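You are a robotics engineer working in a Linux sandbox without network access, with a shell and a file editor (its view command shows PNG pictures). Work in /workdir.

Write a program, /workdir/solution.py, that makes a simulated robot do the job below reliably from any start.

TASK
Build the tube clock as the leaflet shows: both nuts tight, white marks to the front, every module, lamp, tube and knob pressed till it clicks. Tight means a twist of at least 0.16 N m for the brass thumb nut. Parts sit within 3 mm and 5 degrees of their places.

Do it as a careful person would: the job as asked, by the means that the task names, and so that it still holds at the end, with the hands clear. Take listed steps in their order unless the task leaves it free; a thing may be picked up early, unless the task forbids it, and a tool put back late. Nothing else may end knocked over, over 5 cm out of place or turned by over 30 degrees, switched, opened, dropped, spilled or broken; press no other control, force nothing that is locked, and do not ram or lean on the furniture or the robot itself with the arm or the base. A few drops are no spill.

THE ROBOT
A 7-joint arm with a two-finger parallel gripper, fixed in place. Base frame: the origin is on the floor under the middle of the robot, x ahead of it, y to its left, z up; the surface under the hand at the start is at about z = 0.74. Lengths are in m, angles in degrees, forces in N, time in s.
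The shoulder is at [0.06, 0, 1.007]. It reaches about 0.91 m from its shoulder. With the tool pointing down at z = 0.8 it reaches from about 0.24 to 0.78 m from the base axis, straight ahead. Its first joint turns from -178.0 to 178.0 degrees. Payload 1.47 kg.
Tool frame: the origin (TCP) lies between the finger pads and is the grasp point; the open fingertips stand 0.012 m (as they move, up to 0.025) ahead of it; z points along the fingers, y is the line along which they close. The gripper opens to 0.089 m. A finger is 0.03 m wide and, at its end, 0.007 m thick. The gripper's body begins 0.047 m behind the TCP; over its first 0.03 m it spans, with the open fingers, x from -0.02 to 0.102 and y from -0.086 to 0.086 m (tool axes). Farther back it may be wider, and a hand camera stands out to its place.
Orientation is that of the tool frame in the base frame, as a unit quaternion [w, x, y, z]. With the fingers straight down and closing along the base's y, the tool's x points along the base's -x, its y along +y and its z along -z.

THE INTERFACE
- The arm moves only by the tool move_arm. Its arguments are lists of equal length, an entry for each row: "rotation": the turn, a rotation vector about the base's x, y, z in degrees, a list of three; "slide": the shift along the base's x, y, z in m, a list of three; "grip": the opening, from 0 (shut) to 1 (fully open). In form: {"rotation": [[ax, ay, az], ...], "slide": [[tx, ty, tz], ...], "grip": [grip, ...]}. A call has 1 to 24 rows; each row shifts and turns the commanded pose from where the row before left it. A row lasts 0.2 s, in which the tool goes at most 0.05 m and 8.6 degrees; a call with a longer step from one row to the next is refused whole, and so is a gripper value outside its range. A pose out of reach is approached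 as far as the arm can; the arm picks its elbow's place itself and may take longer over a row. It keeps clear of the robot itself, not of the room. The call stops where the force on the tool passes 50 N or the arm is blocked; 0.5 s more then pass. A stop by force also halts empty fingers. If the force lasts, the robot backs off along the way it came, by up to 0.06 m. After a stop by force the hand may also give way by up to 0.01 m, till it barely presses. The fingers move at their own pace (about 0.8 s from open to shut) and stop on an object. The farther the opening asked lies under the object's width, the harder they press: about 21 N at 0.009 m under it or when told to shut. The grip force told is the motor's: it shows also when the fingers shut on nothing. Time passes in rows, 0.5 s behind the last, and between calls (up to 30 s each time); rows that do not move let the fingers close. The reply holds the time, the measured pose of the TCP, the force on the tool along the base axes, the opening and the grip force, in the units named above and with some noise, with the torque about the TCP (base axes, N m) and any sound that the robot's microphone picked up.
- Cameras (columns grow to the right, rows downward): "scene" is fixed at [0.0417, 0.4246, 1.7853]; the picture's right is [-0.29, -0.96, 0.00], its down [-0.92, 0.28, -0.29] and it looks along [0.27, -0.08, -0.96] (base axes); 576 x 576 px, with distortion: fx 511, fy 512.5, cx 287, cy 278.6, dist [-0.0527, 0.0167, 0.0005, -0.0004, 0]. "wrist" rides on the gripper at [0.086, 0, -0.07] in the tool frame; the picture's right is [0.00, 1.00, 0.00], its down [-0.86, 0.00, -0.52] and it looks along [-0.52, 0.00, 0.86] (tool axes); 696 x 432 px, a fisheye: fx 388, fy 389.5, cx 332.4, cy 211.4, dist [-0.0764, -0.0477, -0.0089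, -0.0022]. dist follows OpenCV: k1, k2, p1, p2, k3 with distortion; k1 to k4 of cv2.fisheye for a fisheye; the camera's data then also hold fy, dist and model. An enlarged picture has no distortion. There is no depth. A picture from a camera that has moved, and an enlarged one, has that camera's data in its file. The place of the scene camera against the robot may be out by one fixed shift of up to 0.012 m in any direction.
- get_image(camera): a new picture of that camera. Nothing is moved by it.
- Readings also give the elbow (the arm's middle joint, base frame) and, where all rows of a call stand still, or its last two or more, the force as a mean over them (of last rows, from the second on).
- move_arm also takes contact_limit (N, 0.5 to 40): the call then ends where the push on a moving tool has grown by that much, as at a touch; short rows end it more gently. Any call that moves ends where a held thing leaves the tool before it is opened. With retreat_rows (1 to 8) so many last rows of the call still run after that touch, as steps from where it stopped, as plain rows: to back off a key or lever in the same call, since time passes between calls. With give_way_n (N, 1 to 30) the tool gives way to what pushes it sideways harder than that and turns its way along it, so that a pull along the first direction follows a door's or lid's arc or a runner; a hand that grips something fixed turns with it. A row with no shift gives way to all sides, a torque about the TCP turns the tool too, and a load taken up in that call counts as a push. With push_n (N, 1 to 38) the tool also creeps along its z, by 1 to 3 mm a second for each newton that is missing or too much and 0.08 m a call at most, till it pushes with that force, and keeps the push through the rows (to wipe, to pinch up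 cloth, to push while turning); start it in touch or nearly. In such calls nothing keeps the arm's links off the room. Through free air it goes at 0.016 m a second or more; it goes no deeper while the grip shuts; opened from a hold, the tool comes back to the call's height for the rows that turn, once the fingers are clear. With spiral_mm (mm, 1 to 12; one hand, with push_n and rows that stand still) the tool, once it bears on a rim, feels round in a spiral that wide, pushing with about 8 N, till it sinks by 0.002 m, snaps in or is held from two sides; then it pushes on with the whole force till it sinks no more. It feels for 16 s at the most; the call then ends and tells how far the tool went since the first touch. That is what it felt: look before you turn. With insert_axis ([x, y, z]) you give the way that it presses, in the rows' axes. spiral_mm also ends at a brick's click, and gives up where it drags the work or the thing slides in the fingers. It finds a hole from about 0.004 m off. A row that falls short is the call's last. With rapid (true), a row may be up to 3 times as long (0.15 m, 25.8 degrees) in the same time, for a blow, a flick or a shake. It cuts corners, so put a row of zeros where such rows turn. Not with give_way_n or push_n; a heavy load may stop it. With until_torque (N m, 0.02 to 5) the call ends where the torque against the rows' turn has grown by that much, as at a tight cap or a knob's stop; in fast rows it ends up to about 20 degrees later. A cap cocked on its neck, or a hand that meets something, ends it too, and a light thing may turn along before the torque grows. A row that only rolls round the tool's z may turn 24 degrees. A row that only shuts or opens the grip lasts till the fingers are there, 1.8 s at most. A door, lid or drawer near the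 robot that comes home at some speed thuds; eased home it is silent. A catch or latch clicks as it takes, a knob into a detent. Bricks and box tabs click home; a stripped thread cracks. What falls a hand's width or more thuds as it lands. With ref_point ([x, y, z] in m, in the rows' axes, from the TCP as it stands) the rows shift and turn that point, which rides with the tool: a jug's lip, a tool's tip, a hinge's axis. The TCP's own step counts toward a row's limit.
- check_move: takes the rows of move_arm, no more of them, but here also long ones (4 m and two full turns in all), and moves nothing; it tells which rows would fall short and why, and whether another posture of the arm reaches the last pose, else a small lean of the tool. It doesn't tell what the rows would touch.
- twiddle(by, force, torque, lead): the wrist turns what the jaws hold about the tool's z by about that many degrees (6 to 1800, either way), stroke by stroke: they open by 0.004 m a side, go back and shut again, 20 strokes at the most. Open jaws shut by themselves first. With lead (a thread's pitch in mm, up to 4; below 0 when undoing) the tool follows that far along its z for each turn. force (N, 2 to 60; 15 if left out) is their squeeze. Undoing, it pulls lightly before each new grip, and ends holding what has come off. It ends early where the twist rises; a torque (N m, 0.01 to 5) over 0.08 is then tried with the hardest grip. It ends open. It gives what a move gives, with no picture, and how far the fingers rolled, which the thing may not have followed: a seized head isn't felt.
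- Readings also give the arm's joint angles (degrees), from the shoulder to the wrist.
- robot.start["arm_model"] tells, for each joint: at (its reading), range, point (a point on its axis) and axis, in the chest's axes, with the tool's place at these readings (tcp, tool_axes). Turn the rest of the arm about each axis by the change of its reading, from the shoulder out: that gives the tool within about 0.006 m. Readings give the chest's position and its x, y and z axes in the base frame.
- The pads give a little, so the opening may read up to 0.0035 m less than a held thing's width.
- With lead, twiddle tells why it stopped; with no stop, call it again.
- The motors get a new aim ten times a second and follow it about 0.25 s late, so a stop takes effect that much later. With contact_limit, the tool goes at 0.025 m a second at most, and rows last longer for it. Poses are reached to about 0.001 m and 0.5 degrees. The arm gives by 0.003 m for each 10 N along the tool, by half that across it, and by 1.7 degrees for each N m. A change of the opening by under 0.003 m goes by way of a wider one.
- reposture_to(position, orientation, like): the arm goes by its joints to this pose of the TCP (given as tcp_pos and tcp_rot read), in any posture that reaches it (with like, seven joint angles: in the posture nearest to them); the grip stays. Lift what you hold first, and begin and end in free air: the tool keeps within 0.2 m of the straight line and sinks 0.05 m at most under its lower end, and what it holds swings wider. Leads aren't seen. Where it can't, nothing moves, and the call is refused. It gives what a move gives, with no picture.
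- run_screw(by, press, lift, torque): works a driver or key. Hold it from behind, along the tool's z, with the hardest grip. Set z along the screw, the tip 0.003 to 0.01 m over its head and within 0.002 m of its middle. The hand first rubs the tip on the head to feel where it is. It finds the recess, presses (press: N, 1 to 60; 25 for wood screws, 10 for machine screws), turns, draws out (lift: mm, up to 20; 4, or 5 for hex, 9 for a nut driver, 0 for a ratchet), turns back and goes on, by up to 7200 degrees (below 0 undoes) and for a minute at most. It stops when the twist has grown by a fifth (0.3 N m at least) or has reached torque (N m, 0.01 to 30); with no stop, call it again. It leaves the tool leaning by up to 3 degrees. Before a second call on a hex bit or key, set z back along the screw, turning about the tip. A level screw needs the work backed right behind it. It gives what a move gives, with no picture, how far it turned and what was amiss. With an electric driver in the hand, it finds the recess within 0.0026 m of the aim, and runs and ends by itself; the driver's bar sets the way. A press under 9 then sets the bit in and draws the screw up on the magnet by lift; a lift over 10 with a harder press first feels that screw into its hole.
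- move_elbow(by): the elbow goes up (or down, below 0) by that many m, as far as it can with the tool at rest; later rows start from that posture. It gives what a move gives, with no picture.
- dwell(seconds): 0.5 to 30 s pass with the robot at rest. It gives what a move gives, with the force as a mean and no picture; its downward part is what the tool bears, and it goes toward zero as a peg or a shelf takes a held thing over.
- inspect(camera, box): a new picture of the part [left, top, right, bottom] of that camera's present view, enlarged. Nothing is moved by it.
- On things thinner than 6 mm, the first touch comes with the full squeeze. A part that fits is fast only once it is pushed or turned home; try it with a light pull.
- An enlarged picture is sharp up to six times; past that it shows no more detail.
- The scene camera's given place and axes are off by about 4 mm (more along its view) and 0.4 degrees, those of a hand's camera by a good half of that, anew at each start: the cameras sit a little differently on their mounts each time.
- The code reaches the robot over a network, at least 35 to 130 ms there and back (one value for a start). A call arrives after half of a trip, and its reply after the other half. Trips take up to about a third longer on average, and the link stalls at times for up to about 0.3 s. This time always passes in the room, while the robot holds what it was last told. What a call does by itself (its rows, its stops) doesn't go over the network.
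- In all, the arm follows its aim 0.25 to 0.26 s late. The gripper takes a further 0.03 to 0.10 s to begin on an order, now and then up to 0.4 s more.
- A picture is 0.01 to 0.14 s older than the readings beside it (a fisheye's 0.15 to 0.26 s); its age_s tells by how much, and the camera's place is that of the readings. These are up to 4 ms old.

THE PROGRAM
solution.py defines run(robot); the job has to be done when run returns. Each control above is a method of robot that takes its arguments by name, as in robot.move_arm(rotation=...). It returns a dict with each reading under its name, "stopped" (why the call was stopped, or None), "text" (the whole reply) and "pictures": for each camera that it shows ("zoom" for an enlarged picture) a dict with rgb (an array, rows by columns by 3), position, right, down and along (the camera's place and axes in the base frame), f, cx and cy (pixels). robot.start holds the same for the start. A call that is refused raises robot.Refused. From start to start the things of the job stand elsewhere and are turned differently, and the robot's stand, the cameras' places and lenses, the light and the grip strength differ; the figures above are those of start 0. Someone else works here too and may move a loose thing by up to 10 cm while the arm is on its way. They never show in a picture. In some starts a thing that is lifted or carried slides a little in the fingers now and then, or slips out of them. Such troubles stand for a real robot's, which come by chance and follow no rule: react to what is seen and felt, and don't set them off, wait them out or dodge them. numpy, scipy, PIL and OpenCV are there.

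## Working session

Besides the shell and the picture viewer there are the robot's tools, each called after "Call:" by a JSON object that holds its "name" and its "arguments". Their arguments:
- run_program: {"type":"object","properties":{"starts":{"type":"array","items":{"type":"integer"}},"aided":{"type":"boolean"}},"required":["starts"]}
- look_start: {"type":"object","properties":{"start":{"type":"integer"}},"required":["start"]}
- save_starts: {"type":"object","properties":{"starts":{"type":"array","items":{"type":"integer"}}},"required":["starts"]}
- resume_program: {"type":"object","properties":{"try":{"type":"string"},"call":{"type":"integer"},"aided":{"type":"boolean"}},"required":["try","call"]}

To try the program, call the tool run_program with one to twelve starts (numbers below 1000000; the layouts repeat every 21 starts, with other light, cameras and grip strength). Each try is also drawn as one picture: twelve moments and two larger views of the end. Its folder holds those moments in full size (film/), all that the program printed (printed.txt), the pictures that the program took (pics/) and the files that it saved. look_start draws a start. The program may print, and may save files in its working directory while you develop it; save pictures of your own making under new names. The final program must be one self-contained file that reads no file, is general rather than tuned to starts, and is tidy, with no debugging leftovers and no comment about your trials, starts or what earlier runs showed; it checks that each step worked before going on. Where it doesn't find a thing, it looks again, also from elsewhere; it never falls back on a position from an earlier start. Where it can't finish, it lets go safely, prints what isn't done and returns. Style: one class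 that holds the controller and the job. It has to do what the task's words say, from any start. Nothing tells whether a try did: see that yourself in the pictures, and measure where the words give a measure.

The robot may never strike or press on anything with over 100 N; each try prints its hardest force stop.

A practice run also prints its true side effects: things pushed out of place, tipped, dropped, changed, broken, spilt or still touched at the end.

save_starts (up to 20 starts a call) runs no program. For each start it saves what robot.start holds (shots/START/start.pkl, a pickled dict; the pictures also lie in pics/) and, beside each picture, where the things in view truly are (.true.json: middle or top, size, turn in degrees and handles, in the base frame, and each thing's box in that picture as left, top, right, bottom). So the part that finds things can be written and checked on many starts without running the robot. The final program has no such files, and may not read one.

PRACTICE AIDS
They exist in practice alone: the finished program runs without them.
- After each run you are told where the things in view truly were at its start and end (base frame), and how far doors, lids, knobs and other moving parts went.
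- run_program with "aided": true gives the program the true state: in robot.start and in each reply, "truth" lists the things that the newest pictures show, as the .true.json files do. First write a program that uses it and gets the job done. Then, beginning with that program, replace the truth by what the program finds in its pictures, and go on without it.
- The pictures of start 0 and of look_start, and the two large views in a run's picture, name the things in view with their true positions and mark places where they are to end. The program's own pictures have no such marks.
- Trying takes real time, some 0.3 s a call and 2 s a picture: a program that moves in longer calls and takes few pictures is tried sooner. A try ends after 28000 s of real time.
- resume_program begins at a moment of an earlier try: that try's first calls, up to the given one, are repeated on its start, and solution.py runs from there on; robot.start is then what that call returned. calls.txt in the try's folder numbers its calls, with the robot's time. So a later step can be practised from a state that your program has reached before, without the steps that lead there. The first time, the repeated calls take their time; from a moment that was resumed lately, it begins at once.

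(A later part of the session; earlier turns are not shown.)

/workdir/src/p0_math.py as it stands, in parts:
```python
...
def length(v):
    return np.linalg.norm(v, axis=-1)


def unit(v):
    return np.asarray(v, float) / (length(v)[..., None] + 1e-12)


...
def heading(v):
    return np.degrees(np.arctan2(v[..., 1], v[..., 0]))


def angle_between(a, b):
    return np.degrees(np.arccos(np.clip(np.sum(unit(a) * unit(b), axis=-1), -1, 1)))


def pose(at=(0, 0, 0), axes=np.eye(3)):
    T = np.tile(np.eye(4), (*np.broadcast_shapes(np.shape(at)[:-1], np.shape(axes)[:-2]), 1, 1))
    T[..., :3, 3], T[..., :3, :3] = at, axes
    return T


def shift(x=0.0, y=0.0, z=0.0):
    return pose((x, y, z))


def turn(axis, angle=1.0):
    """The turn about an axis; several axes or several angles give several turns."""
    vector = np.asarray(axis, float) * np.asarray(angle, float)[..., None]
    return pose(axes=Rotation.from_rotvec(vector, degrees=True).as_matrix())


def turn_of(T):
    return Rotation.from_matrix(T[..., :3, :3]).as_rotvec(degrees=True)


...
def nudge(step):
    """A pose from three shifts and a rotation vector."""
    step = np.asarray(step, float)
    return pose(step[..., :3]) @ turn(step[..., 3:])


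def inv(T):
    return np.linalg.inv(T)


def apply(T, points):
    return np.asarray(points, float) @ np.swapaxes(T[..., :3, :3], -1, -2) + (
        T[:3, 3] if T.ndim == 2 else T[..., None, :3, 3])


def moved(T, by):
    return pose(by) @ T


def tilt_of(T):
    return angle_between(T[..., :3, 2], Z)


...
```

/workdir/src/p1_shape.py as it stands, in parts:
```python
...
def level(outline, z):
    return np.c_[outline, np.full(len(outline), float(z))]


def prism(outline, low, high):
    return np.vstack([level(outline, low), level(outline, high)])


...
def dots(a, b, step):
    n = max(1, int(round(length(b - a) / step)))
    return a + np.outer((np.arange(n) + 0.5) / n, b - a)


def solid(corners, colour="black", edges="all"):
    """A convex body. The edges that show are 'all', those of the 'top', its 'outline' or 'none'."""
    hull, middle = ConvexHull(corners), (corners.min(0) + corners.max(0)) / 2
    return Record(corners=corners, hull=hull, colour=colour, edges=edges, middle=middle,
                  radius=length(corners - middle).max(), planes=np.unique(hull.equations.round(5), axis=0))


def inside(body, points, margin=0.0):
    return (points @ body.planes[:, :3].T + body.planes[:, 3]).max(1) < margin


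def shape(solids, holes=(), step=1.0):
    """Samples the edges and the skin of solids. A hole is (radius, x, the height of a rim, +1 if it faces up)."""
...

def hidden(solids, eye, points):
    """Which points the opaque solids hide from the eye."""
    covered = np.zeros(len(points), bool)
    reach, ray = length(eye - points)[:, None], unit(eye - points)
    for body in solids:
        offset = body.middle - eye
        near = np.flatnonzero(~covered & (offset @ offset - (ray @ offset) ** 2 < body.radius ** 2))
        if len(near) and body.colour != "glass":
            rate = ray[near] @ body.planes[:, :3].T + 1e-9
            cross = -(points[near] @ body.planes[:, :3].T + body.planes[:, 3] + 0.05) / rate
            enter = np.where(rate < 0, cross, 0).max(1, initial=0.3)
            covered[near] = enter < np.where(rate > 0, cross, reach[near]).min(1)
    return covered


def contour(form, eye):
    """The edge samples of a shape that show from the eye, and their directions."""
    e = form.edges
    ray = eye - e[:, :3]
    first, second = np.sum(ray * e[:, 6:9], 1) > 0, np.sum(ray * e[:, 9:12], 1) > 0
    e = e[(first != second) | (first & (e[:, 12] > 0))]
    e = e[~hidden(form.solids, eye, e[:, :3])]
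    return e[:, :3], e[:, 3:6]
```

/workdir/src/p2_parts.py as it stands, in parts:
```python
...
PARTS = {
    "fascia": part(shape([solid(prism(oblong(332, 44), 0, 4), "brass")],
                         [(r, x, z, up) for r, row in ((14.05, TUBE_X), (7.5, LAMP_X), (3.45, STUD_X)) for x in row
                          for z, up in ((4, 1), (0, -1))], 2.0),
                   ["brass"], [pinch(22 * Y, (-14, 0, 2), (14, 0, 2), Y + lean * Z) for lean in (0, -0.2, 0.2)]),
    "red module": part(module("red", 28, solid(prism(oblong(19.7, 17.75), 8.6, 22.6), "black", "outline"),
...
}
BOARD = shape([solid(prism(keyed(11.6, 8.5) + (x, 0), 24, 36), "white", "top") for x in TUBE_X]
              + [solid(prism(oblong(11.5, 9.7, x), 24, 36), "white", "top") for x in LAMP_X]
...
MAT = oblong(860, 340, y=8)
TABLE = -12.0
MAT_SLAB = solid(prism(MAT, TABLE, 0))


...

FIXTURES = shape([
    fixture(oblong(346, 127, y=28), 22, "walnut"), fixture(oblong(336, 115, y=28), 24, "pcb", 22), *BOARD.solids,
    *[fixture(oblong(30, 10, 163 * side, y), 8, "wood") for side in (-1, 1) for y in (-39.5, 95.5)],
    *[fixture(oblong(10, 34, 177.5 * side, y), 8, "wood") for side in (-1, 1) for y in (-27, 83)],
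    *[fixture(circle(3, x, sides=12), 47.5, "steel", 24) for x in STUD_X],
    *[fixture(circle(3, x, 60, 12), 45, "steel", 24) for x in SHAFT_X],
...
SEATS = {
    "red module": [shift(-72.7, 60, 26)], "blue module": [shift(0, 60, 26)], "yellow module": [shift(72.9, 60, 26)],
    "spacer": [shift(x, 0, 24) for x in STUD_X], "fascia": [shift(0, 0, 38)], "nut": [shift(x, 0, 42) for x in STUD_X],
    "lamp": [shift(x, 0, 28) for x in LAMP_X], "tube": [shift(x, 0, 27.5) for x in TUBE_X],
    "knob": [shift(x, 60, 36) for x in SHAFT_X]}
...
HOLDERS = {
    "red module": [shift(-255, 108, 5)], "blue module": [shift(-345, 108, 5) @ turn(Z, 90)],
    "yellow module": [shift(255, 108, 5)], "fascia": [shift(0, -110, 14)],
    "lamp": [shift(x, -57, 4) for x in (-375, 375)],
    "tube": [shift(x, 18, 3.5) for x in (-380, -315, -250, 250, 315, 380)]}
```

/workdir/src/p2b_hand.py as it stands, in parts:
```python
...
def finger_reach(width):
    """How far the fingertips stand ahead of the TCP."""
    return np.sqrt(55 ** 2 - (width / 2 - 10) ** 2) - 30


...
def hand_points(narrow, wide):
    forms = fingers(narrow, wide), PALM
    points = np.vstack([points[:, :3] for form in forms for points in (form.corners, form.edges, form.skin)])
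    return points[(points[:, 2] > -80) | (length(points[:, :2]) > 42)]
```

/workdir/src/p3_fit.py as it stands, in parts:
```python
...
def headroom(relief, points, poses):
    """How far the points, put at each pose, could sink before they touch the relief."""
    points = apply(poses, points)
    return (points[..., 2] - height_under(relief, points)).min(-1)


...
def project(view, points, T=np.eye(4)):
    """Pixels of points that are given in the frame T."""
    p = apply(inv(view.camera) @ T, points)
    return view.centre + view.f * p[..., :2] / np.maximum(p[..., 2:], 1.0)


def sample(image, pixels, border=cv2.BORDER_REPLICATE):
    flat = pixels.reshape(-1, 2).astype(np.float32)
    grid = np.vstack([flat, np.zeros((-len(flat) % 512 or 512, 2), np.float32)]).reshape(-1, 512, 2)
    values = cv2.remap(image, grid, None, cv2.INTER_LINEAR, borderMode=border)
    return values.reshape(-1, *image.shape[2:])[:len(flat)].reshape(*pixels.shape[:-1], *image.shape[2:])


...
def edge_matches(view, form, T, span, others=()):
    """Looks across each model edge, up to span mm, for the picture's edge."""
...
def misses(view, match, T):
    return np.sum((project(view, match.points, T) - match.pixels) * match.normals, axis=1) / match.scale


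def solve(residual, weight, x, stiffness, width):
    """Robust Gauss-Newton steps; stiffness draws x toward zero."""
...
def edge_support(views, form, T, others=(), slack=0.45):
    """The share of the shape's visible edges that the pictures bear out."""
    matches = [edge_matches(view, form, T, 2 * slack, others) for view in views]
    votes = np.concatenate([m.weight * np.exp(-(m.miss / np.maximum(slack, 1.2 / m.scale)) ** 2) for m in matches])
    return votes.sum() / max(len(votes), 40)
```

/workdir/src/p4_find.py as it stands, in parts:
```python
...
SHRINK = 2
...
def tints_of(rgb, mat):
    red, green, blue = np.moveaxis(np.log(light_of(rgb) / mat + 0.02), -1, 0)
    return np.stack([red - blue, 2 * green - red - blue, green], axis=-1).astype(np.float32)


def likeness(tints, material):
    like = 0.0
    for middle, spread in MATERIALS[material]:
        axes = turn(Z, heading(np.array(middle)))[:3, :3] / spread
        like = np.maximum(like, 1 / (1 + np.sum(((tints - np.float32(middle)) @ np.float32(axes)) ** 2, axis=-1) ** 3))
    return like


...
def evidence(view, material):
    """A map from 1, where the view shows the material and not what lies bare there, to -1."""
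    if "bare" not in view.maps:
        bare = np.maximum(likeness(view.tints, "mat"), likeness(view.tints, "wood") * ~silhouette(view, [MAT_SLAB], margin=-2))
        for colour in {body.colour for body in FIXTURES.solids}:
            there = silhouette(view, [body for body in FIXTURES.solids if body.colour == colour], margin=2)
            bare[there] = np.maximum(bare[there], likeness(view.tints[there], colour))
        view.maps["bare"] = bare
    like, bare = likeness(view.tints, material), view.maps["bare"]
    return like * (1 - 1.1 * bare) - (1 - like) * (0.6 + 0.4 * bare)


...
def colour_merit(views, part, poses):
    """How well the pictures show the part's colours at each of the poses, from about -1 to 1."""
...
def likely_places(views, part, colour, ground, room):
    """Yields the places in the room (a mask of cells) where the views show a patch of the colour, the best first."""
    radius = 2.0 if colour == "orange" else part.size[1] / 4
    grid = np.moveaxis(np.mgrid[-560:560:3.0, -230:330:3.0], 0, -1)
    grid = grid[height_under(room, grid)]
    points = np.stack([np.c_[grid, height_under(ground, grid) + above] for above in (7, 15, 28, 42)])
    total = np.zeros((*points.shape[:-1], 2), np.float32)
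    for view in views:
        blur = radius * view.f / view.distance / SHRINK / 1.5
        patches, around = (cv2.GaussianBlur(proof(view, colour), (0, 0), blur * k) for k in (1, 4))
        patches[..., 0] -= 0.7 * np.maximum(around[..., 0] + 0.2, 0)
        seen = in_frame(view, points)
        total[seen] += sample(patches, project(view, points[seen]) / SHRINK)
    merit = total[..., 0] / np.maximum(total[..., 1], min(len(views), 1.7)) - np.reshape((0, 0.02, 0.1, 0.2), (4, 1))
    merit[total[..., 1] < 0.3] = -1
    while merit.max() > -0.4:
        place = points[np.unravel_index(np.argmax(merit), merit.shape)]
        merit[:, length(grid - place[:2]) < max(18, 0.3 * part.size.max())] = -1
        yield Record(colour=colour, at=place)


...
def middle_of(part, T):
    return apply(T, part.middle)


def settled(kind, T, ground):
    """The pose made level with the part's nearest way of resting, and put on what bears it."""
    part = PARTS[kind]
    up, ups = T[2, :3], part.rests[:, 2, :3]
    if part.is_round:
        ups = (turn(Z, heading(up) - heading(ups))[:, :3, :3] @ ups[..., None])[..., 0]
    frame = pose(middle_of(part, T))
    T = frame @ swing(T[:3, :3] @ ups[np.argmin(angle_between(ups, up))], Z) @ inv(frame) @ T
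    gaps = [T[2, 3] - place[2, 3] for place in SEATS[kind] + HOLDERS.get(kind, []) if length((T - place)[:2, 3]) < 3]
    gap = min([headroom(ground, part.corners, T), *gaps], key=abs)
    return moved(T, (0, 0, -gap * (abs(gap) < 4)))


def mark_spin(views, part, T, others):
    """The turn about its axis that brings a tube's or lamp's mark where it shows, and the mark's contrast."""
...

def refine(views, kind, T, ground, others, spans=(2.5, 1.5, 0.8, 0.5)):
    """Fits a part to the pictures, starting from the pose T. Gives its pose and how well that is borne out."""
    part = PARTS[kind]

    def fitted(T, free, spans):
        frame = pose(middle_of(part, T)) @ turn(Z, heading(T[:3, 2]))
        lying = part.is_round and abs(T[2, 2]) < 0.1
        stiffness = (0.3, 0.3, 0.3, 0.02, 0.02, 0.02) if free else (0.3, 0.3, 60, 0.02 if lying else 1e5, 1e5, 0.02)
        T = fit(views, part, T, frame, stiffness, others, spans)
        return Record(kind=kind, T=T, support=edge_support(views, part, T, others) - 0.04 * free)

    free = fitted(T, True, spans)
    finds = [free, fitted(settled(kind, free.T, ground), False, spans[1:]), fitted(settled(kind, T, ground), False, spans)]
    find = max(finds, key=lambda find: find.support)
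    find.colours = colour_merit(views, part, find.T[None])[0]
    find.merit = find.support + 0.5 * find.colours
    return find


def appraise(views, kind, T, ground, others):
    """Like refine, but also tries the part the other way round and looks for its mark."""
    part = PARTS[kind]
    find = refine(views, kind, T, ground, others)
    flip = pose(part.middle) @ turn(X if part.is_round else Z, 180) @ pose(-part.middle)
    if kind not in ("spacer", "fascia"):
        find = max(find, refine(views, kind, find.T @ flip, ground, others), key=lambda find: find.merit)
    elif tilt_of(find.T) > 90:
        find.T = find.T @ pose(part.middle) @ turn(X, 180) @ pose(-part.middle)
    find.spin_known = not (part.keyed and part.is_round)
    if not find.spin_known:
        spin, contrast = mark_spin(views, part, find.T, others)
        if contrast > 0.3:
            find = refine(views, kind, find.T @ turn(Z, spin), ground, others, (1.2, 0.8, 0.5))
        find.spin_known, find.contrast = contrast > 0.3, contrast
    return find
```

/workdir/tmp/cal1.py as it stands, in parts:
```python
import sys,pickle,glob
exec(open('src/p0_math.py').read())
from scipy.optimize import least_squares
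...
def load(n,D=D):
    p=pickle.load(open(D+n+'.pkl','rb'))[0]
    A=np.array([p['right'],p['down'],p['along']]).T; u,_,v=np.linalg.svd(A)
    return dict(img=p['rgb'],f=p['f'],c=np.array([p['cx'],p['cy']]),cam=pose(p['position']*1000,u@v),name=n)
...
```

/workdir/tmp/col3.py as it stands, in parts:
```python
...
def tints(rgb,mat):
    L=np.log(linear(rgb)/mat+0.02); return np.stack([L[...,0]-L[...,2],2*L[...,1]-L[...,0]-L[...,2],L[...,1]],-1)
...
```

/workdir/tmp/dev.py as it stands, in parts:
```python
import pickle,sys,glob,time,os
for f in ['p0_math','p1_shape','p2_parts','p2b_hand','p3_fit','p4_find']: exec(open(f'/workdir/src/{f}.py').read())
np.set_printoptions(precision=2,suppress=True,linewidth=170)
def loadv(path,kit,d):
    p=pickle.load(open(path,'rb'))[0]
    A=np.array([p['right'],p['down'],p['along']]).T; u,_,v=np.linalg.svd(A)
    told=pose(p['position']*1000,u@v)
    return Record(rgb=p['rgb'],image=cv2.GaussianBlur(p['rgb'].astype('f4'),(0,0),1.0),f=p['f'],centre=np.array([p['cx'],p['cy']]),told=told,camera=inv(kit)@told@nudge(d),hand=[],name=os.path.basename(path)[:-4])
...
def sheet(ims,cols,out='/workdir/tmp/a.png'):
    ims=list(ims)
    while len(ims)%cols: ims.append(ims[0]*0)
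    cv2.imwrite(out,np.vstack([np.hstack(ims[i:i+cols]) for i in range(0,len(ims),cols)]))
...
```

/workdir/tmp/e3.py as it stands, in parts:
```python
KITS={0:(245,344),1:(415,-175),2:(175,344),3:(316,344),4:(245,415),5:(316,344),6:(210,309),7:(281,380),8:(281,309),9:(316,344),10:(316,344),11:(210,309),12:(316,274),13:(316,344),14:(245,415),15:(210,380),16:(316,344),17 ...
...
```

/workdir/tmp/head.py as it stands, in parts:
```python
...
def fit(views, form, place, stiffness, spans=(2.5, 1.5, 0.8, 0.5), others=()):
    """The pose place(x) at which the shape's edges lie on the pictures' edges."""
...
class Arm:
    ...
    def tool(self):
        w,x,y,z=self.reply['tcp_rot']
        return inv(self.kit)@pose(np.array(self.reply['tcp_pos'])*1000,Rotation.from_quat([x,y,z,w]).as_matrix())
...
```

```bash
cd /workdir; python - <<'E'
s=open('src/p1_shape.py').read()
a=s.index('def hidden('); b=s.index('def contour(')
s=s[:a]+'''def hidden(solids, eye, points):
    """Which points the opaque solids hide from the eye."""
    covered = np.zeros(len(points), bool)
    reach, ray = length(eye - points)[:, None], unit(eye - points)
    offsets, radii = np.array([body.middle for body in solids]) - eye, np.array([body.radius for body in solids])
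    close = (offsets @ ray.T) ** 2 > (np.sum(offsets ** 2, axis=1) - radii ** 2)[:, None]
    for k in np.flatnonzero(close.any(1)):
        planes, near = solids[k].planes, np.flatnonzero(close[k] & ~covered)
        if len(near) and solids[k].colour != "glass":
            rate = planes[:, :3] @ ray[near].T + 1e-9
            cross = -(planes[:, :3] @ points[near].T + planes[:, 3:] + 0.05) / rate
            enter = np.where(rate < 0, cross, 0).max(0, initial=0.3)
            covered[near] = enter < np.where(rate > 0, cross, reach[near].T).min(0)
    return covered


'''+s[b:]
open('src/p1_shape.py','w').write(s)
s=open('src/p0_math.py').read()
s=s.replace("    return np.linalg.norm(v, axis=-1)","    return np.sqrt(np.einsum(\"...i,...i\", v, v))")
open('src/p0_math.py','w').write(s)
s=open('src/p2_parts.py').read()
s=s.replace('''MAT_SLAB = solid(prism(MAT, TABLE, 0))\n''','''MAT_SLAB = solid(prism(MAT, TABLE, 0), "mat", "none")\n''')
open('src/p2_parts.py','w').write(s)
s=open('src/p4_find.py').read()
s=s.replace('''for above in (7, 15, 28, 42)])''','''for above in heights])''')
s=s.replace('''    grid = np.moveaxis(np.mgrid[-560''','''    heights = np.array([above for above in (7, 15, 28, 42) if above < 0.7 * part.size[2] + 5])
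    grid = np.moveaxis(np.mgrid[-560''')
s=s.replace("- np.reshape((0, 0.02, 0.1, 0.2), (4, 1))","- heights[:, None] ** 2 / 9000")
a=s.index('def refine(')
s=s[:a]+'''def refine(views, kind, T, ground, others, spans=(2.5, 1.5, 0.8, 0.5)):
    """Fits a part to the pictures, starting from the pose T. Gives its pose and how well that is borne out."""
    part = PARTS[kind]

    def fitted(T, free, spans):
        frame = pose(middle_of(part, T)) @ turn(Z, heading(T[:3, 2]))
        lying = part.is_round and abs(T[2, 2]) < 0.1
        stiffness = (0.3, 0.3, 0.3, 0.02, 0.02, 0.02) if free else (0.3, 0.3, 60, 0.02 if lying else 1e5, 1e5, 0.02)
        T = fit(views, part, T, frame, stiffness, others, spans)
        afloat = min(0.2, 0.03 * max(0, abs(gap_under(kind, T, ground)) - 2))
        return Record(kind=kind, T=T, support=edge_support(views, part, T, others) - 0.04 * free - afloat)

    free = fitted(T, True, spans)
    finds = [free, fitted(settled(kind, free.T, ground), False, spans[1:]), fitted(settled(kind, T, ground), False, spans)]
    find = max(finds, key=lambda find: find.support)
    find.merit = find.support + 0.25 * colour_merit(views, part, find.T[None])[0] + 0.04 * find.T[2, 2]
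    return find


def flipped(part, T):
    return T @ pose(part.middle) @ turn(Z if part.keyed and not part.is_round else X, 180) @ pose(-part.middle)


def appraise(views, kind, poses, ground, others):
    """The best fit from any of the poses, also with the part the other way round, and with its mark sought."""
    part = PARTS[kind]
    find = max((refine(views, kind, T, ground, others) for T in poses), key=lambda find: find.merit)
    if kind not in REVERSIBLE:
        find = max(find, refine(views, kind, flipped(part, find.T), ground, others), key=lambda find: find.merit)
    elif tilt_of(find.T) > 90:
        find.T = flipped(part, find.T)
    spin, contrast = mark_spin(views, part, find.T, others) if part.keyed and part.is_round else (0, 0)
    if contrast > 0.3:
        find = refine(views, kind, find.T @ turn(Z, spin), ground, others, (1.2, 0.8, 0.5))
    find.mark, find.done = contrast, False
    return find
'''
s=s.replace('''    gaps = [T[2, 3] - place[2, 3] for place in SEATS[kind] + HOLDERS.get(kind, []) if length((T - place)[:2, 3]) < 3]
    gap = min([headroom(ground, part.corners, T), *gaps], key=abs)
    return moved(T, (0, 0, -gap * (abs(gap) < 4)))
''','''    gap = gap_under(kind, T, ground)
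    return moved(T, (0, 0, -gap * (abs(gap) < 9)))
''')
s=s.replace('''def settled(''','''def gap_under(kind, T, ground):
    """How far a part is above the ground, or above the holder or seat that it is in."""
    gaps = [T[2, 3] - place[2, 3] for place in SEATS[kind] + HOLDERS.get(kind, [])
            if length((T - place)[:2, 3]) < (3 if tilt_of(T) < 5 else 8)]
    points = np.vstack([PARTS[kind].corners, PARTS[kind].edges[::5, :3]])
    return min([headroom(ground, points, T), *gaps], key=abs)


def settled(''')
open('src/p4_find.py','w').write(s)
s=open('src/p2_parts.py').read()
s=s.replace('''BOARD = shape(''','''REVERSIBLE = ("spacer", "fascia")
BOARD = shape(''')
s=s.replace('''FIXTURES = shape([
''','''FIXTURES = shape([
    MAT_SLAB,
''')
open('src/p2_parts.py','w').write(s)
s=open('src/p4_find.py').read()
s=s.replace("for colour in {body.colour for body in FIXTURES.solids}:","for colour in {body.colour for body in FIXTURES.solids} - {\"mat\"}:")
open('src/p4_find.py','w').write(s)
E
cat > src/p4b_kit.py <<'E'


# ---------------------------------------------------------------------------
# Finding the kit.
# ---------------------------------------------------------------------------
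MAT_HEIGHT = 752.0


def camera_of(picture):
    axes = Rotation.from_matrix(np.array([picture["right"], picture["down"], picture["along"]]).T).as_matrix()
    return pose(1000 * np.array(picture["position"]), axes)


def lens_of(picture):
    matrix = [[picture["f"], 0, picture["cx"]], [0, picture["fy"], picture["cy"]], [0, 0, 1]]
    return np.zeros(3), np.zeros(3), np.array(matrix, float), np.array(picture["dist"], float)


def find_mat(picture):
    """The kit's frame by the blue mat in a scene picture, and the share of the mat that shows."""
    step, half = 5, 95
    grid = np.dstack([*np.mgrid[-700:1300:step, -1200:1200:step], np.full((400, 480), MAT_HEIGHT)])
    ahead = apply(inv(camera_of(picture)), grid.reshape(-1, 3))
    pixels = cv2.projectPoints(ahead, *lens_of(picture))[0].reshape(400, 480, 2)
    warmth, _, lightness = np.moveaxis(tints_of(sample(picture["rgb"], pixels, cv2.BORDER_CONSTANT), 0.3), -1, 0)
    votes = ((warmth < 0.25) & (warmth > -1.1) & (lightness > -1.6)) - 0.5 * ((warmth > 1.0) & (lightness > -1.6))
    around = np.dstack([*np.mgrid[-half:half + 1, -half:half + 1] * step, np.zeros((2 * half + 1,) * 2)])
    finds = []
    for yaw in np.arange(0, 180, 1.5):
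        mat = np.all(np.abs(apply(turn(Z, -yaw), around)[..., :2]) < np.ptp(MAT, axis=0) / 2, axis=-1)
        share = cv2.filter2D(np.float32(votes), -1, np.float32(mat / mat.sum()), borderType=cv2.BORDER_CONSTANT)
        middle = grid[np.unravel_index(np.argmax(share), share.shape)]
        finds.append((share.max(), pose(middle) @ turn(Z, yaw + 180 * (middle @ turn(Z, yaw)[:3, 1] < 0))))
    share, frame = max(finds, key=lambda find: find[0])
    return frame @ shift(*-MAT.mean(0)), share


def find_board(view):
    """Where the white sockets and the coloured headers show, as a correction of the kit's frame."""
    steps = np.mgrid[-45:46:1.5, -45:46:1.5, -4:4.1:1].reshape(3, -1)
    poses = pose(level(steps[:2].T, 0)) @ turn(Z, steps[2])
    merit = 0
    for colour in ("white", "red", "blue", "yellow"):
        rims = np.vstack([apply(pose(body.middle), (body.corners - body.middle) * (0.9, 0.85, 1))
                          for body in BOARD.solids if body.colour == colour])
        rims = rims[rims[:, 2] > 30]
        rims = np.vstack([rims, (rims + np.roll(rims, 1, axis=0)) / 2]) if colour != "white" else rims
        like = cv2.GaussianBlur(likeness(view.tints, colour), (0, 0), 1.2)
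        merit = merit + sample(like, project(view, rims, poses) / SHRINK, cv2.BORDER_CONSTANT).mean(1)
    return poses[np.argmax(merit)]


def calibrate(views, kit, eye):
    """The kit's frame and the hand camera's correction with which the board fits all views at once."""
    def place(x):
        frame, mount = kit @ nudge([*x[:3], 0, 0, x[3]]), eye @ nudge(x[4:])
        for view in views:
            view.camera = inv(frame) @ view.told @ mount
        return frame, mount

    def residual(x):
        place(x)
        return np.concatenate([misses(view, match, np.eye(4)) for view, match in zip(views, matches)])

    x = np.zeros(10)
    for span in (4, 4, 3, 3, 2, 1.5, 0.8, 0.5):
        place(x)
        matches = [edge_matches(view, BOARD, np.eye(4), span) for view in views]
        x = solve(residual, np.concatenate([match.weight for match in matches]), x, np.full(10, 0.1), 0.6 * span)
    return place(x)
E
cat > src/p5_plan.py <<'E'


# ---------------------------------------------------------------------------
# Reach and grasps.
# ---------------------------------------------------------------------------
def posture(tools, shoulder):
    """For tool poses (z up), with the elbow high: the first and last joints' angles, and if the arm is at ease."""
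    def corner(a, b, across):
        return np.degrees(np.arccos(np.clip((a ** 2 + b ** 2 - across ** 2) / (2 * a * b), -1, 1)))

    def around(axis, a, b):
        return np.degrees(np.arctan2(np.sum(np.cross(a, b) * axis, axis=-1), np.sum(a * b, axis=-1)))

    upper_arm, forearm, bend, offset, hand = 297.7, 351.1, 12.75, 76.0, 246.8
    ahead = tools[..., :3, 2]
    flange = tools[..., :3, 3] - hand * ahead - shoulder
    outward = unit(flange * (1, 1, 0))
    for _ in range(5):
        wrist = flange - offset * outward
        span, radial = length(wrist), unit(wrist * (1, 1, 0))
        slope = np.radians(angle_between(wrist, Z) + corner(span, forearm, upper_arm) + bend)[..., None]
        along = radial * np.sin(slope) + Z * np.cos(slope)
        outward = unit(along - ahead * np.sum(along * ahead, axis=-1, keepdims=True))
    roll, pitch = around(along, np.cross(Z, radial), np.cross(along, ahead)), angle_between(along, ahead)
    last = around(ahead, outward, tools[..., :3, 0])
    at_ease = ((span > 230) & (span < 632) & (length(wrist[..., :2]) > 150) & (np.abs(roll) < 115)
               & (pitch > 14) & (pitch < 140) & (np.abs(last) < 160))
    return Record(first=heading(wrist), last=last, at_ease=at_ease)


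def lean_of(tools):
    return angle_between(tools[..., :3, 2], -Z)


@functools.cache
def grasps_of(kind, index):
    """The tool poses, in a part's frame, that hold it by one of its pinches, and how poor each hold is."""
    part = PARTS[kind]
    grip = part.grips[index]
    reach, span = finger_reach(grip.width), length(grip.ends[1] - grip.ends[0])
    endwise = abs(grip.closing[2]) > 0.9
    side = unit(np.cross(grip.closing, -X if endwise else -Z))
    facing = pose(axes=np.array([side, grip.closing, np.cross(side, grip.closing)]).T)
    facings = facing @ turn(Y, np.arange(-180, 180, 7.5))
    anchors = np.linspace(*grip.ends, 5) if span > 8 else grip.ends.mean(0, keepdims=True)
    pads = [(-across, 0, depth - reach) for across in (0, -6, 6, -12, 12) for depth in (1, 2.2, 3.5, 5, 7, 9.5)]
    grasps = (pose(anchors)[:, None, None] @ facings[:, None] @ pose(pads)).reshape(-1, 4, 4)
    lines = apply(inv(grasps), dots(*grip.ends, span / 20)[None] + np.array([grip.across, -grip.across])[:, None, None])
    x, depth = lines[..., 0], reach - lines[..., 2]
    touch = np.clip(np.min([15.5 - np.abs(x), depth, 39 - depth], axis=0) / 3.5, 0, 1)
    hold = np.minimum(touch.mean(2).min(0) * span / min(span, 24), 1)
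    off_centre = np.abs(np.sum(x * touch, axis=(0, 2))) / (touch.sum(axis=(0, 2)) + 1e-6)
    cost = 3 * (1 - hold) + 0.04 * off_centre + 0.004 * depth.max(axis=(0, 2)) + 0.5 * (index > 0)
    points = apply(inv(grasps), part.probes[:, :3])
    clear = ~np.any([inside(body, points.reshape(-1, 3), 4).reshape(len(grasps), -1).any(1) for body in PALM.solids], axis=0)
    keep = (hold > 0.22) & clear
    spins = turn(Z, np.arange(0, 360, 15))[:, None] if part.is_round and not endwise else None
    grasps = grasps[keep] @ turn(Z, [0, 180])[:, None] if spins is None else spins @ grasps[keep]
    return grasps.reshape(-1, 4, 4), np.tile(cost[keep], len(grasps))


def strain_of(tools, shoulder, most_lean):
    """How awkward tool poses are for taking or leaving a part; infinite where they won't do."""
    lean, strain = lean_of(tools), np.full(tools.shape[:-2], np.inf)
    fair = (lean <= most_lean) & (np.abs(tools[..., 2, 1]) < 0.3)
    low, high = posture(tools[fair], shoulder), posture(moved(tools[fair], 110 * Z), shoulder)
    strain[fair] = np.where(low.at_ease & high.at_ease, lean[fair] / 40 + (lean[fair] / 50) ** 2
                            + 2 * np.abs(tools[fair][:, 2, 1]) + 0.25 * (low.last / 150) ** 2, np.inf)
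    return strain


def way_out(tool):
    """The direction nearest to upward in which the open fingers slide off a part."""
    return unit(Z - tool[..., :3, 1] * tool[..., 2:3, 1])


def crowding_of(tools, relief, width, gap):
    """How close the hand comes to the relief, opening from a width by a gap on each side; infinite if it touches."""
    points = hand_points(round(width), min(round(width + 2 * gap), WIDEST))
    room = headroom(relief, points[points[:, 2] > finger_reach(width + 2 * gap) - 3], tools)
    for rise in (0, 25):
        free = room > 0.8
        room[free] = np.minimum(room[free], headroom(relief, points, moved(tools[free], rise * way_out(tools[free]))))
    return np.where(room > 0.8, 0.4 * np.maximum(3 - room, 0), np.inf)


def best_move(kind, T, targets, costs, relief, shoulder, most_lean, held=None):
    """The best grasp for taking a part from the pose T to any of the targets, or None; held fixes the grasp."""
    part, best = PARTS[kind], Record(cost=np.inf)
    for index, grip in enumerate(part.grips):
        if held and grip is not held.grip:
            continue
        grasps, own = (held.grasp[None], np.zeros(1)) if held else grasps_of(kind, index)
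        if kind == "nut" and most_lean < 5 and not held:
            own = np.where(length(grasps[:, :2, 3]) < 0.5, own, np.inf)
        own = own + (0 if held else strain_of(T @ grasps, shoulder, 56))
        grasps, own = grasps[np.isfinite(own)], own[np.isfinite(own)]
        for gap, extra in ((6.5, 0), (3.5, 0.5)):
            if not len(grasps) or own.min() + extra >= best.cost:
                break
            taking = own + extra + (0 if held else crowding_of(T @ grasps, relief, grip.width, gap))
            chosen = np.argsort(taking)[:min(np.isfinite(taking).sum(), 6000)]
            lean = angle_between(-targets[:, None, 2, :3], grasps[chosen, :3, 2])
            least = np.where(lean <= most_lean, taking[chosen] + costs[:, None] + lean / 40 + (lean / 50) ** 2, np.inf)
            order = np.argsort(least, axis=None)[:np.isfinite(least).sum()]
            for start in range(0, min(len(order), 150000), 1000):
                t, g = np.unravel_index(order[start:start + 1000], least.shape)
                if least[t[0], g[0]] >= best.cost:
                    break
                tools = targets[t] @ grasps[chosen[g]]
                cost = taking[chosen[g]] + costs[t] + strain_of(tools, shoulder, most_lean)
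                hopeful = cost < best.cost
                cost[hopeful] += crowding_of(tools[hopeful], relief, grip.width, gap)
                k = np.argmin(cost)
                if cost[k] < best.cost:
                    best = Record(cost=cost[k], grip=grip, gap=gap, grasp=grasps[chosen[g[k]]], target=targets[t[k]])
    return best if np.isfinite(best.cost) else None
E
sed -i "s/'p4_find'\]/'p4_find','p4b_kit','p5_plan']/" tmp/dev.py
cat > tmp/t3.py <<'E'
exec(open('tmp/dev.py').read())
exec(open('tmp/e3.py').readline())
for s in range(0,41):
    st=pickle.load(open(f'shots/{s}/start.pkl','rb')); p=st['pictures']['scene']; c=KITS[s%21]
    kit=pose((*c,752))@turn(Z,-45 if c[1]>0 else -135)@shift(y=109.2); t=time.time()
    K,sh=find_mat(p); e=inv(kit)@K; print(s,e[:2,3].round(),turn_of(e)[2].round(1),'%.2f %.1fs'%(sh,time.time()-t),apply(inv(kit),(60,0,1007)).round() if s<21 else '')
T=pose((163.2,473.2,1058.5))@turn(Y,180); print(posture(T,np.array([60,0,1007])))
E
python tmp/t3.py
```

```text
0 [10.  7.] -0.0 0.53 1.9s [ 112. -483.  255.]
1 [-11.  -1.] -0.0 0.63 1.7s [ 127. -484.  255.]
2 [-1.  4.] -0.0 0.85 1.4s [ 162. -434.  255.]
3 [-1. -4.] -0.0 0.73 1.4s [  62. -533.  255.]
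4 [ 7. 10.] -0.0 0.72 1.4s [ 163. -533.  255.]
5 [-5.  7.] -0.0 0.80 1.5s [  62. -533.  255.]
6 [ 119. -250.] -91.5 0.76 1.3s [ 112. -434.  255.]
7 [-4. -1.] -0.0 0.70 1.3s [ 112. -534.  255.]
8 [-8. 10.] -0.0 0.58 1.5s [  62. -484.  255.]
9 [ 6. 10.] -0.0 0.64 1.3s [  62. -533.  255.]
10 [-5. -1.] -0.0 0.66 1.6s [  62. -533.  255.]
11 [-1.  4.] -0.0 0.67 1.6s [ 112. -434.  255.]
12 [-5. -1.] -0.0 0.65 1.5s [  13. -484.  255.]
13 [-8. 10.] -0.0 0.66 1.4s [  62. -533.  255.]
14 [14. -4.] -0.0 0.70 1.4s [ 163. -533.  255.]
15 [-11.  -8.] -0.0 0.62 1.4s [ 163. -484.  255.]
16 [ 6. 10.] -0.0 0.62 1.9s [  62. -533.  255.]
17 [-1. 17.] -0.0 0.76 1.9s [  13. -484.  255.]
18 [-15.   4.] -0.0 0.66 1.9s [ 112. -483.  255.]
19 [-1.  3.] -0.0 0.59 1.9s [  62. -484.  255.]
20 [-4. -7.] -0.0 0.60 1.8s [ 162. -434.  255.]
21 [10.  7.] -0.0 0.64 1.8s 
22 [-4. -1.] -0.0 0.60 2.6s 
23 [-4. 28.] -0.0 0.71 2.9s 
24 [-8.  3.] -0.0 0.72 3.1s 
25 [-4.  7.] -0.0 0.63 2.4s 
26 [2. 7.] -0.0 0.64 2.4s 
27 [-1. -3.] -0.0 0.65 2.1s 
28 [-1.  9.] -0.0 0.53 2.5s 
29 [-23.  17.] -0.0 0.49 2.5s 
30 [ -8. -11.] -0.0 0.69 2.3s 
31 [-5.  7.] -0.0 0.56 2.4s 
32 [-4. -7.] -0.0 0.71 2.1s 
33 [9. 7.] -0.0 0.66 2.9s 
34 [2. 7.] -0.0 0.59 2.8s 
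35 [-11.  -1.] -0.0 0.66 2.2s 
36 [-4.  7.] -0.0 0.61 2.3s 
37 [ 2. -1.] -0.0 0.64 2.9s 
38 [-8. -4.] -0.0 0.67 3.0s 
39 [3. 7.] -0.0 0.65 2.6s 
40 [-16.  10.] -0.0 0.71 2.2s 
namespace(first=np.float64(77.6970277511258), last=np.float64(-102.3029722488742), at_ease=np.True_)
```

```bash
cd /workdir; cat > tmp/t4.py <<'E'
exec(open('tmp/dev.py').read())
ims=[]
for s in (6,23,29):
    p=pickle.load(open(f'shots/{s}/start.pkl','rb'))['pictures']['scene']; t=tints_of(cv2.GaussianBlur(p['rgb'],(0,0),1),0.3)
    ims.append(p['rgb'][:,:,::-1]); ims.append(cv2.applyColorMap(np.clip((t[...,0]+1)*80,0,255).astype('u1'),cv2.COLORMAP_TURBO))
sheet([cv2.resize(i,(400,400)) for i in ims[::2]+ims[1::2]],3)
E
python tmp/t4.py
```

```text
(no output)
```

View /workdir/tmp/a.png

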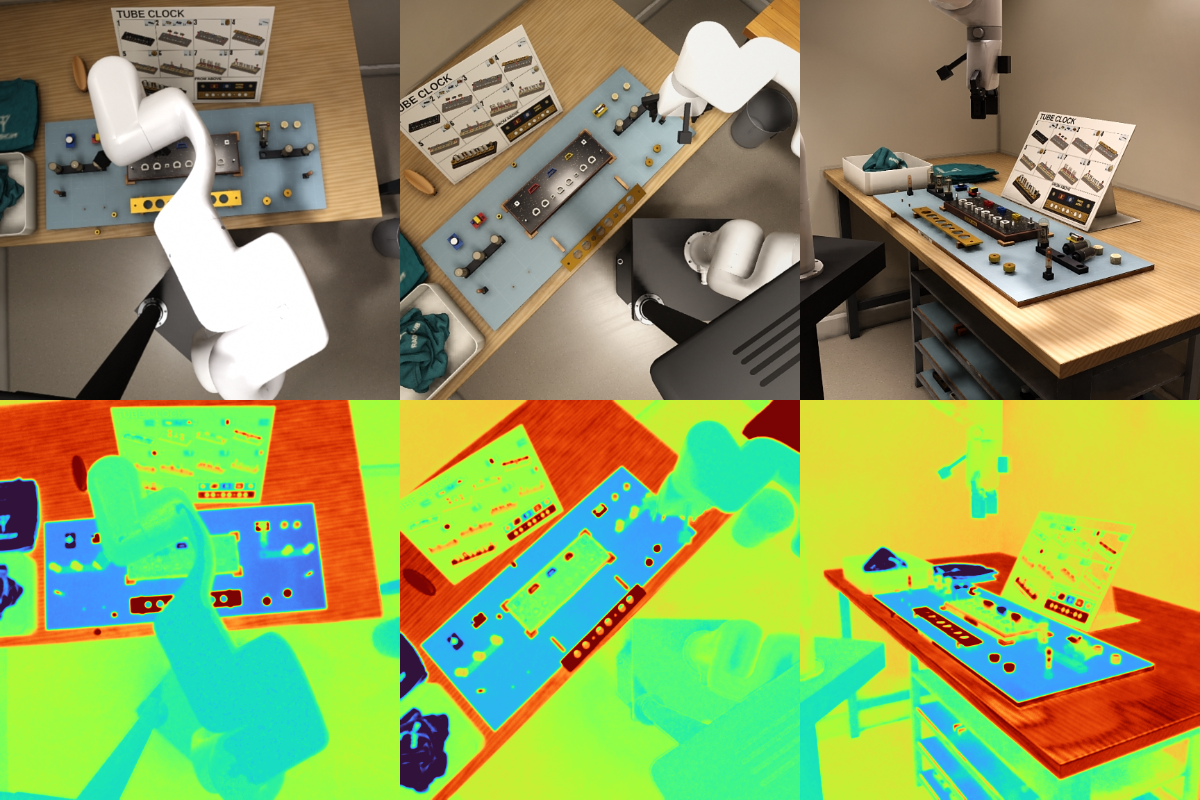

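```bash
cd /workdir; python - <<'E'
s=open('src/p4b_kit.py').read()
a=s.index('    warmth, _, lightness'); b=s.index('    around = ')
s=s[:a]+'''    tints = tints_of(sample(picture["rgb"], pixels, cv2.BORDER_CONSTANT), 0.3)
    seen = (ahead[:, 2] > length(ahead[:, :2])).reshape(400, 480) & (tints[..., 2] > -1.6)
    tints += MATERIALS["wood"][0][0] - np.median(tints[seen & (tints[..., 0] > 1.25)], axis=0)
    votes = seen * (likeness(tints * (0.8, 0.6, 1), "mat") - 0.5 * likeness(tints, "wood"))
'''+s[b:]
open('src/p4b_kit.py','w').write(s)
E
python tmp/t3.py | awk '{printf "%s | ", $0} NR%3==0 {print ""}' | sed 's/\[ *[0-9]*\. -[45][0-9][0-9]\.  255\.\]//g'
```

```text
0 [10.  7.] -0.0 0.51 2.1s  | 1 [-7. -4.] -0.0 0.59 2.0s  | 2 [-1.  4.] -0.0 0.55 2.1s  | 
3 [-1. -4.] -0.0 0.56 2.0s  | 4 [ 0. 10.] -0.0 0.54 2.0s  | 5 [-1. 10.] -0.0 0.59 2.2s  | 
6 [-11.   0.] -0.0 0.51 2.4s  | 7 [-4. -1.] -0.0 0.56 2.2s  | 8 [-8. 10.] -0.0 0.47 2.1s  | 
9 [ 6. 10.] -0.0 0.63 2.6s  | 10 [-23.   3.] -0.0 0.52 2.3s  | 11 [-1.  4.] -0.0 0.54 3.3s  | 
12 [-5. -1.] -0.0 0.57 2.5s  | 13 [-8. 10.] -0.0 0.56 2.6s  | 14 [11. -8.] -0.0 0.57 2.6s  | 
15 [-11.  -8.] -0.0 0.60 2.2s  | 16 [ 6. 10.] -0.0 0.51 2.3s  | 17 [-8. 17.] -0.0 0.56 2.3s  | 
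18 [-15.   4.] -0.0 0.60 2.2s  | 19 [-8.  3.] -0.0 0.60 2.3s  | 20 [1018.  131.] 1.5 0.22 2.2s  | 
21 [10.  7.] -0.0 0.63 2.4s  | 22 [-11.  -1.] -0.0 0.59 2.3s  | 23 [ 3. 28.] -0.0 0.66 2.4s  | 
24 [-8.  3.] -0.0 0.59 2.1s  | 25 [-3.  7.] 1.5 0.62 2.4s  | 26 [ 6. 10.] -0.0 0.62 2.6s  | 
27 [-1. -3.] -0.0 0.62 2.4s  | 28 [-1.  9.] -0.0 0.52 2.3s  | 29 [-23.  17.] -0.0 0.49 2.3s  | 
30 [ -8. -11.] -0.0 0.61 3.0s  | 31 [-5.  7.] -0.0 0.52 2.6s  | 32 [-4. -7.] -0.0 0.57 2.3s  | 
33 [2. 7.] -0.0 0.50 2.2s  | 34 [2. 7.] -0.0 0.56 2.4s  | 35 [-7. -4.] -0.0 0.63 2.1s  | 
36 [-4.  7.] -0.0 0.61 2.1s  | 37 [ 2. -1.] -0.0 0.61 2.9s  | 38 [-8. -4.] -0.0 0.55 3.0s  | 
39 [789. 342.] -45.0 0.42 2.4s  | 40 [-16.  10.] -0.0 0.57 2.4s  | namespace(first=np.float64(77.6970277511258), last=np.float64(-102.3029722488742), at_ease=np.True_) | 
```

```bash
cd /workdir; python - <<'E'
s=open('src/p4b_kit.py').read()
a=s.index('def find_mat('); b=s.index('def find_board(')
s=s[:a]+'''def find_mat(picture):
    """The kit's frame, by the blue mat with the table's wood around it in a scene picture."""
    step, half = 8, 64
    grid = level(np.mgrid[-600:1200:step, -1200:1200:step].reshape(2, -1).T, MAT_HEIGHT)
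    ahead = apply(inv(camera_of(picture)), grid)
    pixels = cv2.projectPoints(ahead, *lens_of(picture))[0].reshape(1800 // step, -1, 2)
    tints = tints_of(sample(cv2.GaussianBlur(picture["rgb"], (0, 0), 1), pixels, cv2.BORDER_CONSTANT), 0.3)
    seen = (ahead[:, 2] > length(ahead[:, :2])).reshape(pixels.shape[:2])
    around = np.dstack([*np.mgrid[-half:half + 1, -half:half + 1] * step, np.zeros((2 * half + 1,) * 2)])
    finds = []
    for cast in (-0.5, -0.3, -0.1, 0.1):
        mat, wood = (seen * likeness((tints - (cast, 0.25, 0.3)) * (0.9, 0.6, 1), colour) for colour in ("mat", "wood"))
        for yaw in range(0, 180, 2):
            beyond = np.max(np.abs(apply(turn(Z, -yaw), around)[..., :2]) - np.ptp(MAT, axis=0) / 2, axis=-1)
            merit = sum(cv2.filter2D(np.float32(votes), -1, np.float32(zone / zone.sum()), borderType=cv2.BORDER_CONSTANT)
                        for votes, zone in ((mat - 0.5 * wood, beyond < 0), (0.4 * wood, (beyond > 0) & (beyond < 40))))
            middle = grid[np.argmax(merit)]
            finds.append((merit.max(), pose(middle) @ turn(Z, yaw + 180 * (middle @ turn(Z, yaw)[:3, 1] < 0))))
    return max(finds, key=lambda find: find[0])[1] @ shift(*-MAT.mean(0)), max(f[0] for f in finds)


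'''+s[b:]
open('src/p4b_kit.py','w').write(s)
E
python tmp/t3.py | awk '{printf "%s | ", $0} NR%3==0 {print ""}' | sed 's/\[ *[0-9]*\. -[45][0-9][0-9]\.  255\.\]//g'
```

```text
0 [13.  9.] -1.0 0.70 4.1s  | 1 [-6.  3.] -1.0 0.87 5.3s  | 2 [12.  8.] 1.0 0.75 5.0s  | 
3 [ 3. -1.] 1.0 0.84 5.2s  | 4 [ 7. 16.] 1.0 0.85 4.9s  | 5 [9. 4.] 1.0 0.76 5.1s  | 
6 [-9.  2.] -1.0 0.65 5.3s  | 7 [2. 4.] 1.0 0.79 5.2s  | 8 [-3.  9.] 1.0 0.79 5.6s  | 
9 [14. 10.] 1.0 0.80 5.1s  | 10 [-9. -1.] -1.0 0.81 4.7s  | 11 [2. 2.] -1.0 0.88 4.8s  | 
12 [ 4. -3.] -1.0 0.87 4.9s  | 13 [-8. 10.] 1.0 0.81 4.9s  | 14 [18. -7.] -1.0 0.80 4.7s  | 
15 [-10.  -8.] 1.0 0.83 4.8s  | 16 [25. 10.] -1.0 0.84 4.2s  | 17 [ 4. 20.] -1.0 0.77 4.3s  | 
18 [-3.  4.] 1.0 0.87 4.8s  | 19 [3. 3.] 1.0 0.78 6.7s  | 20 [ 6. -9.] -1.0 0.88 4.9s  | 
21 [14.  9.] 1.0 0.82 5.1s  | 22 [ 0. -3.] 1.0 0.83 4.7s  | 23 [12. 31.] -1.0 0.89 4.5s  | 
24 [-3.  4.] -1.0 0.83 4.9s  | 25 [ 2. 10.] 1.0 0.87 5.5s  | 26 [ 3. 10.] -1.0 0.85 5.2s  | 
27 [ 8. -3.] -1.0 0.90 5.3s  | 28 [8. 9.] -1.0 0.71 4.5s  | 29 [-8. 14.] 1.0 0.63 4.5s  | 
30 [-3. -7.] 1.0 0.89 5.0s  | 31 [-3.  4.] 1.0 0.85 5.6s  | 32 [ 2. -9.] -1.0 0.72 4.5s  | 
33 [16.  9.] 1.0 0.85 5.4s  | 34 [9. 4.] 1.0 0.82 5.4s  | 35 [-10.  -1.] -1.0 0.89 5.1s  | 
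36 [1. 3.] -1.0 0.86 5.1s  | 37 [ 3. -1.] 1.0 0.79 4.9s  | 38 [ 4. -3.] 1.0 0.67 4.3s  | 
39 [14.  9.] 1.0 0.86 4.1s  | 40 [-14.   9.] -1.0 0.76 4.1s  | namespace(first=np.float64(77.6970277511258), last=np.float64(-102.3029722488742), at_ease=np.True_) | 
```

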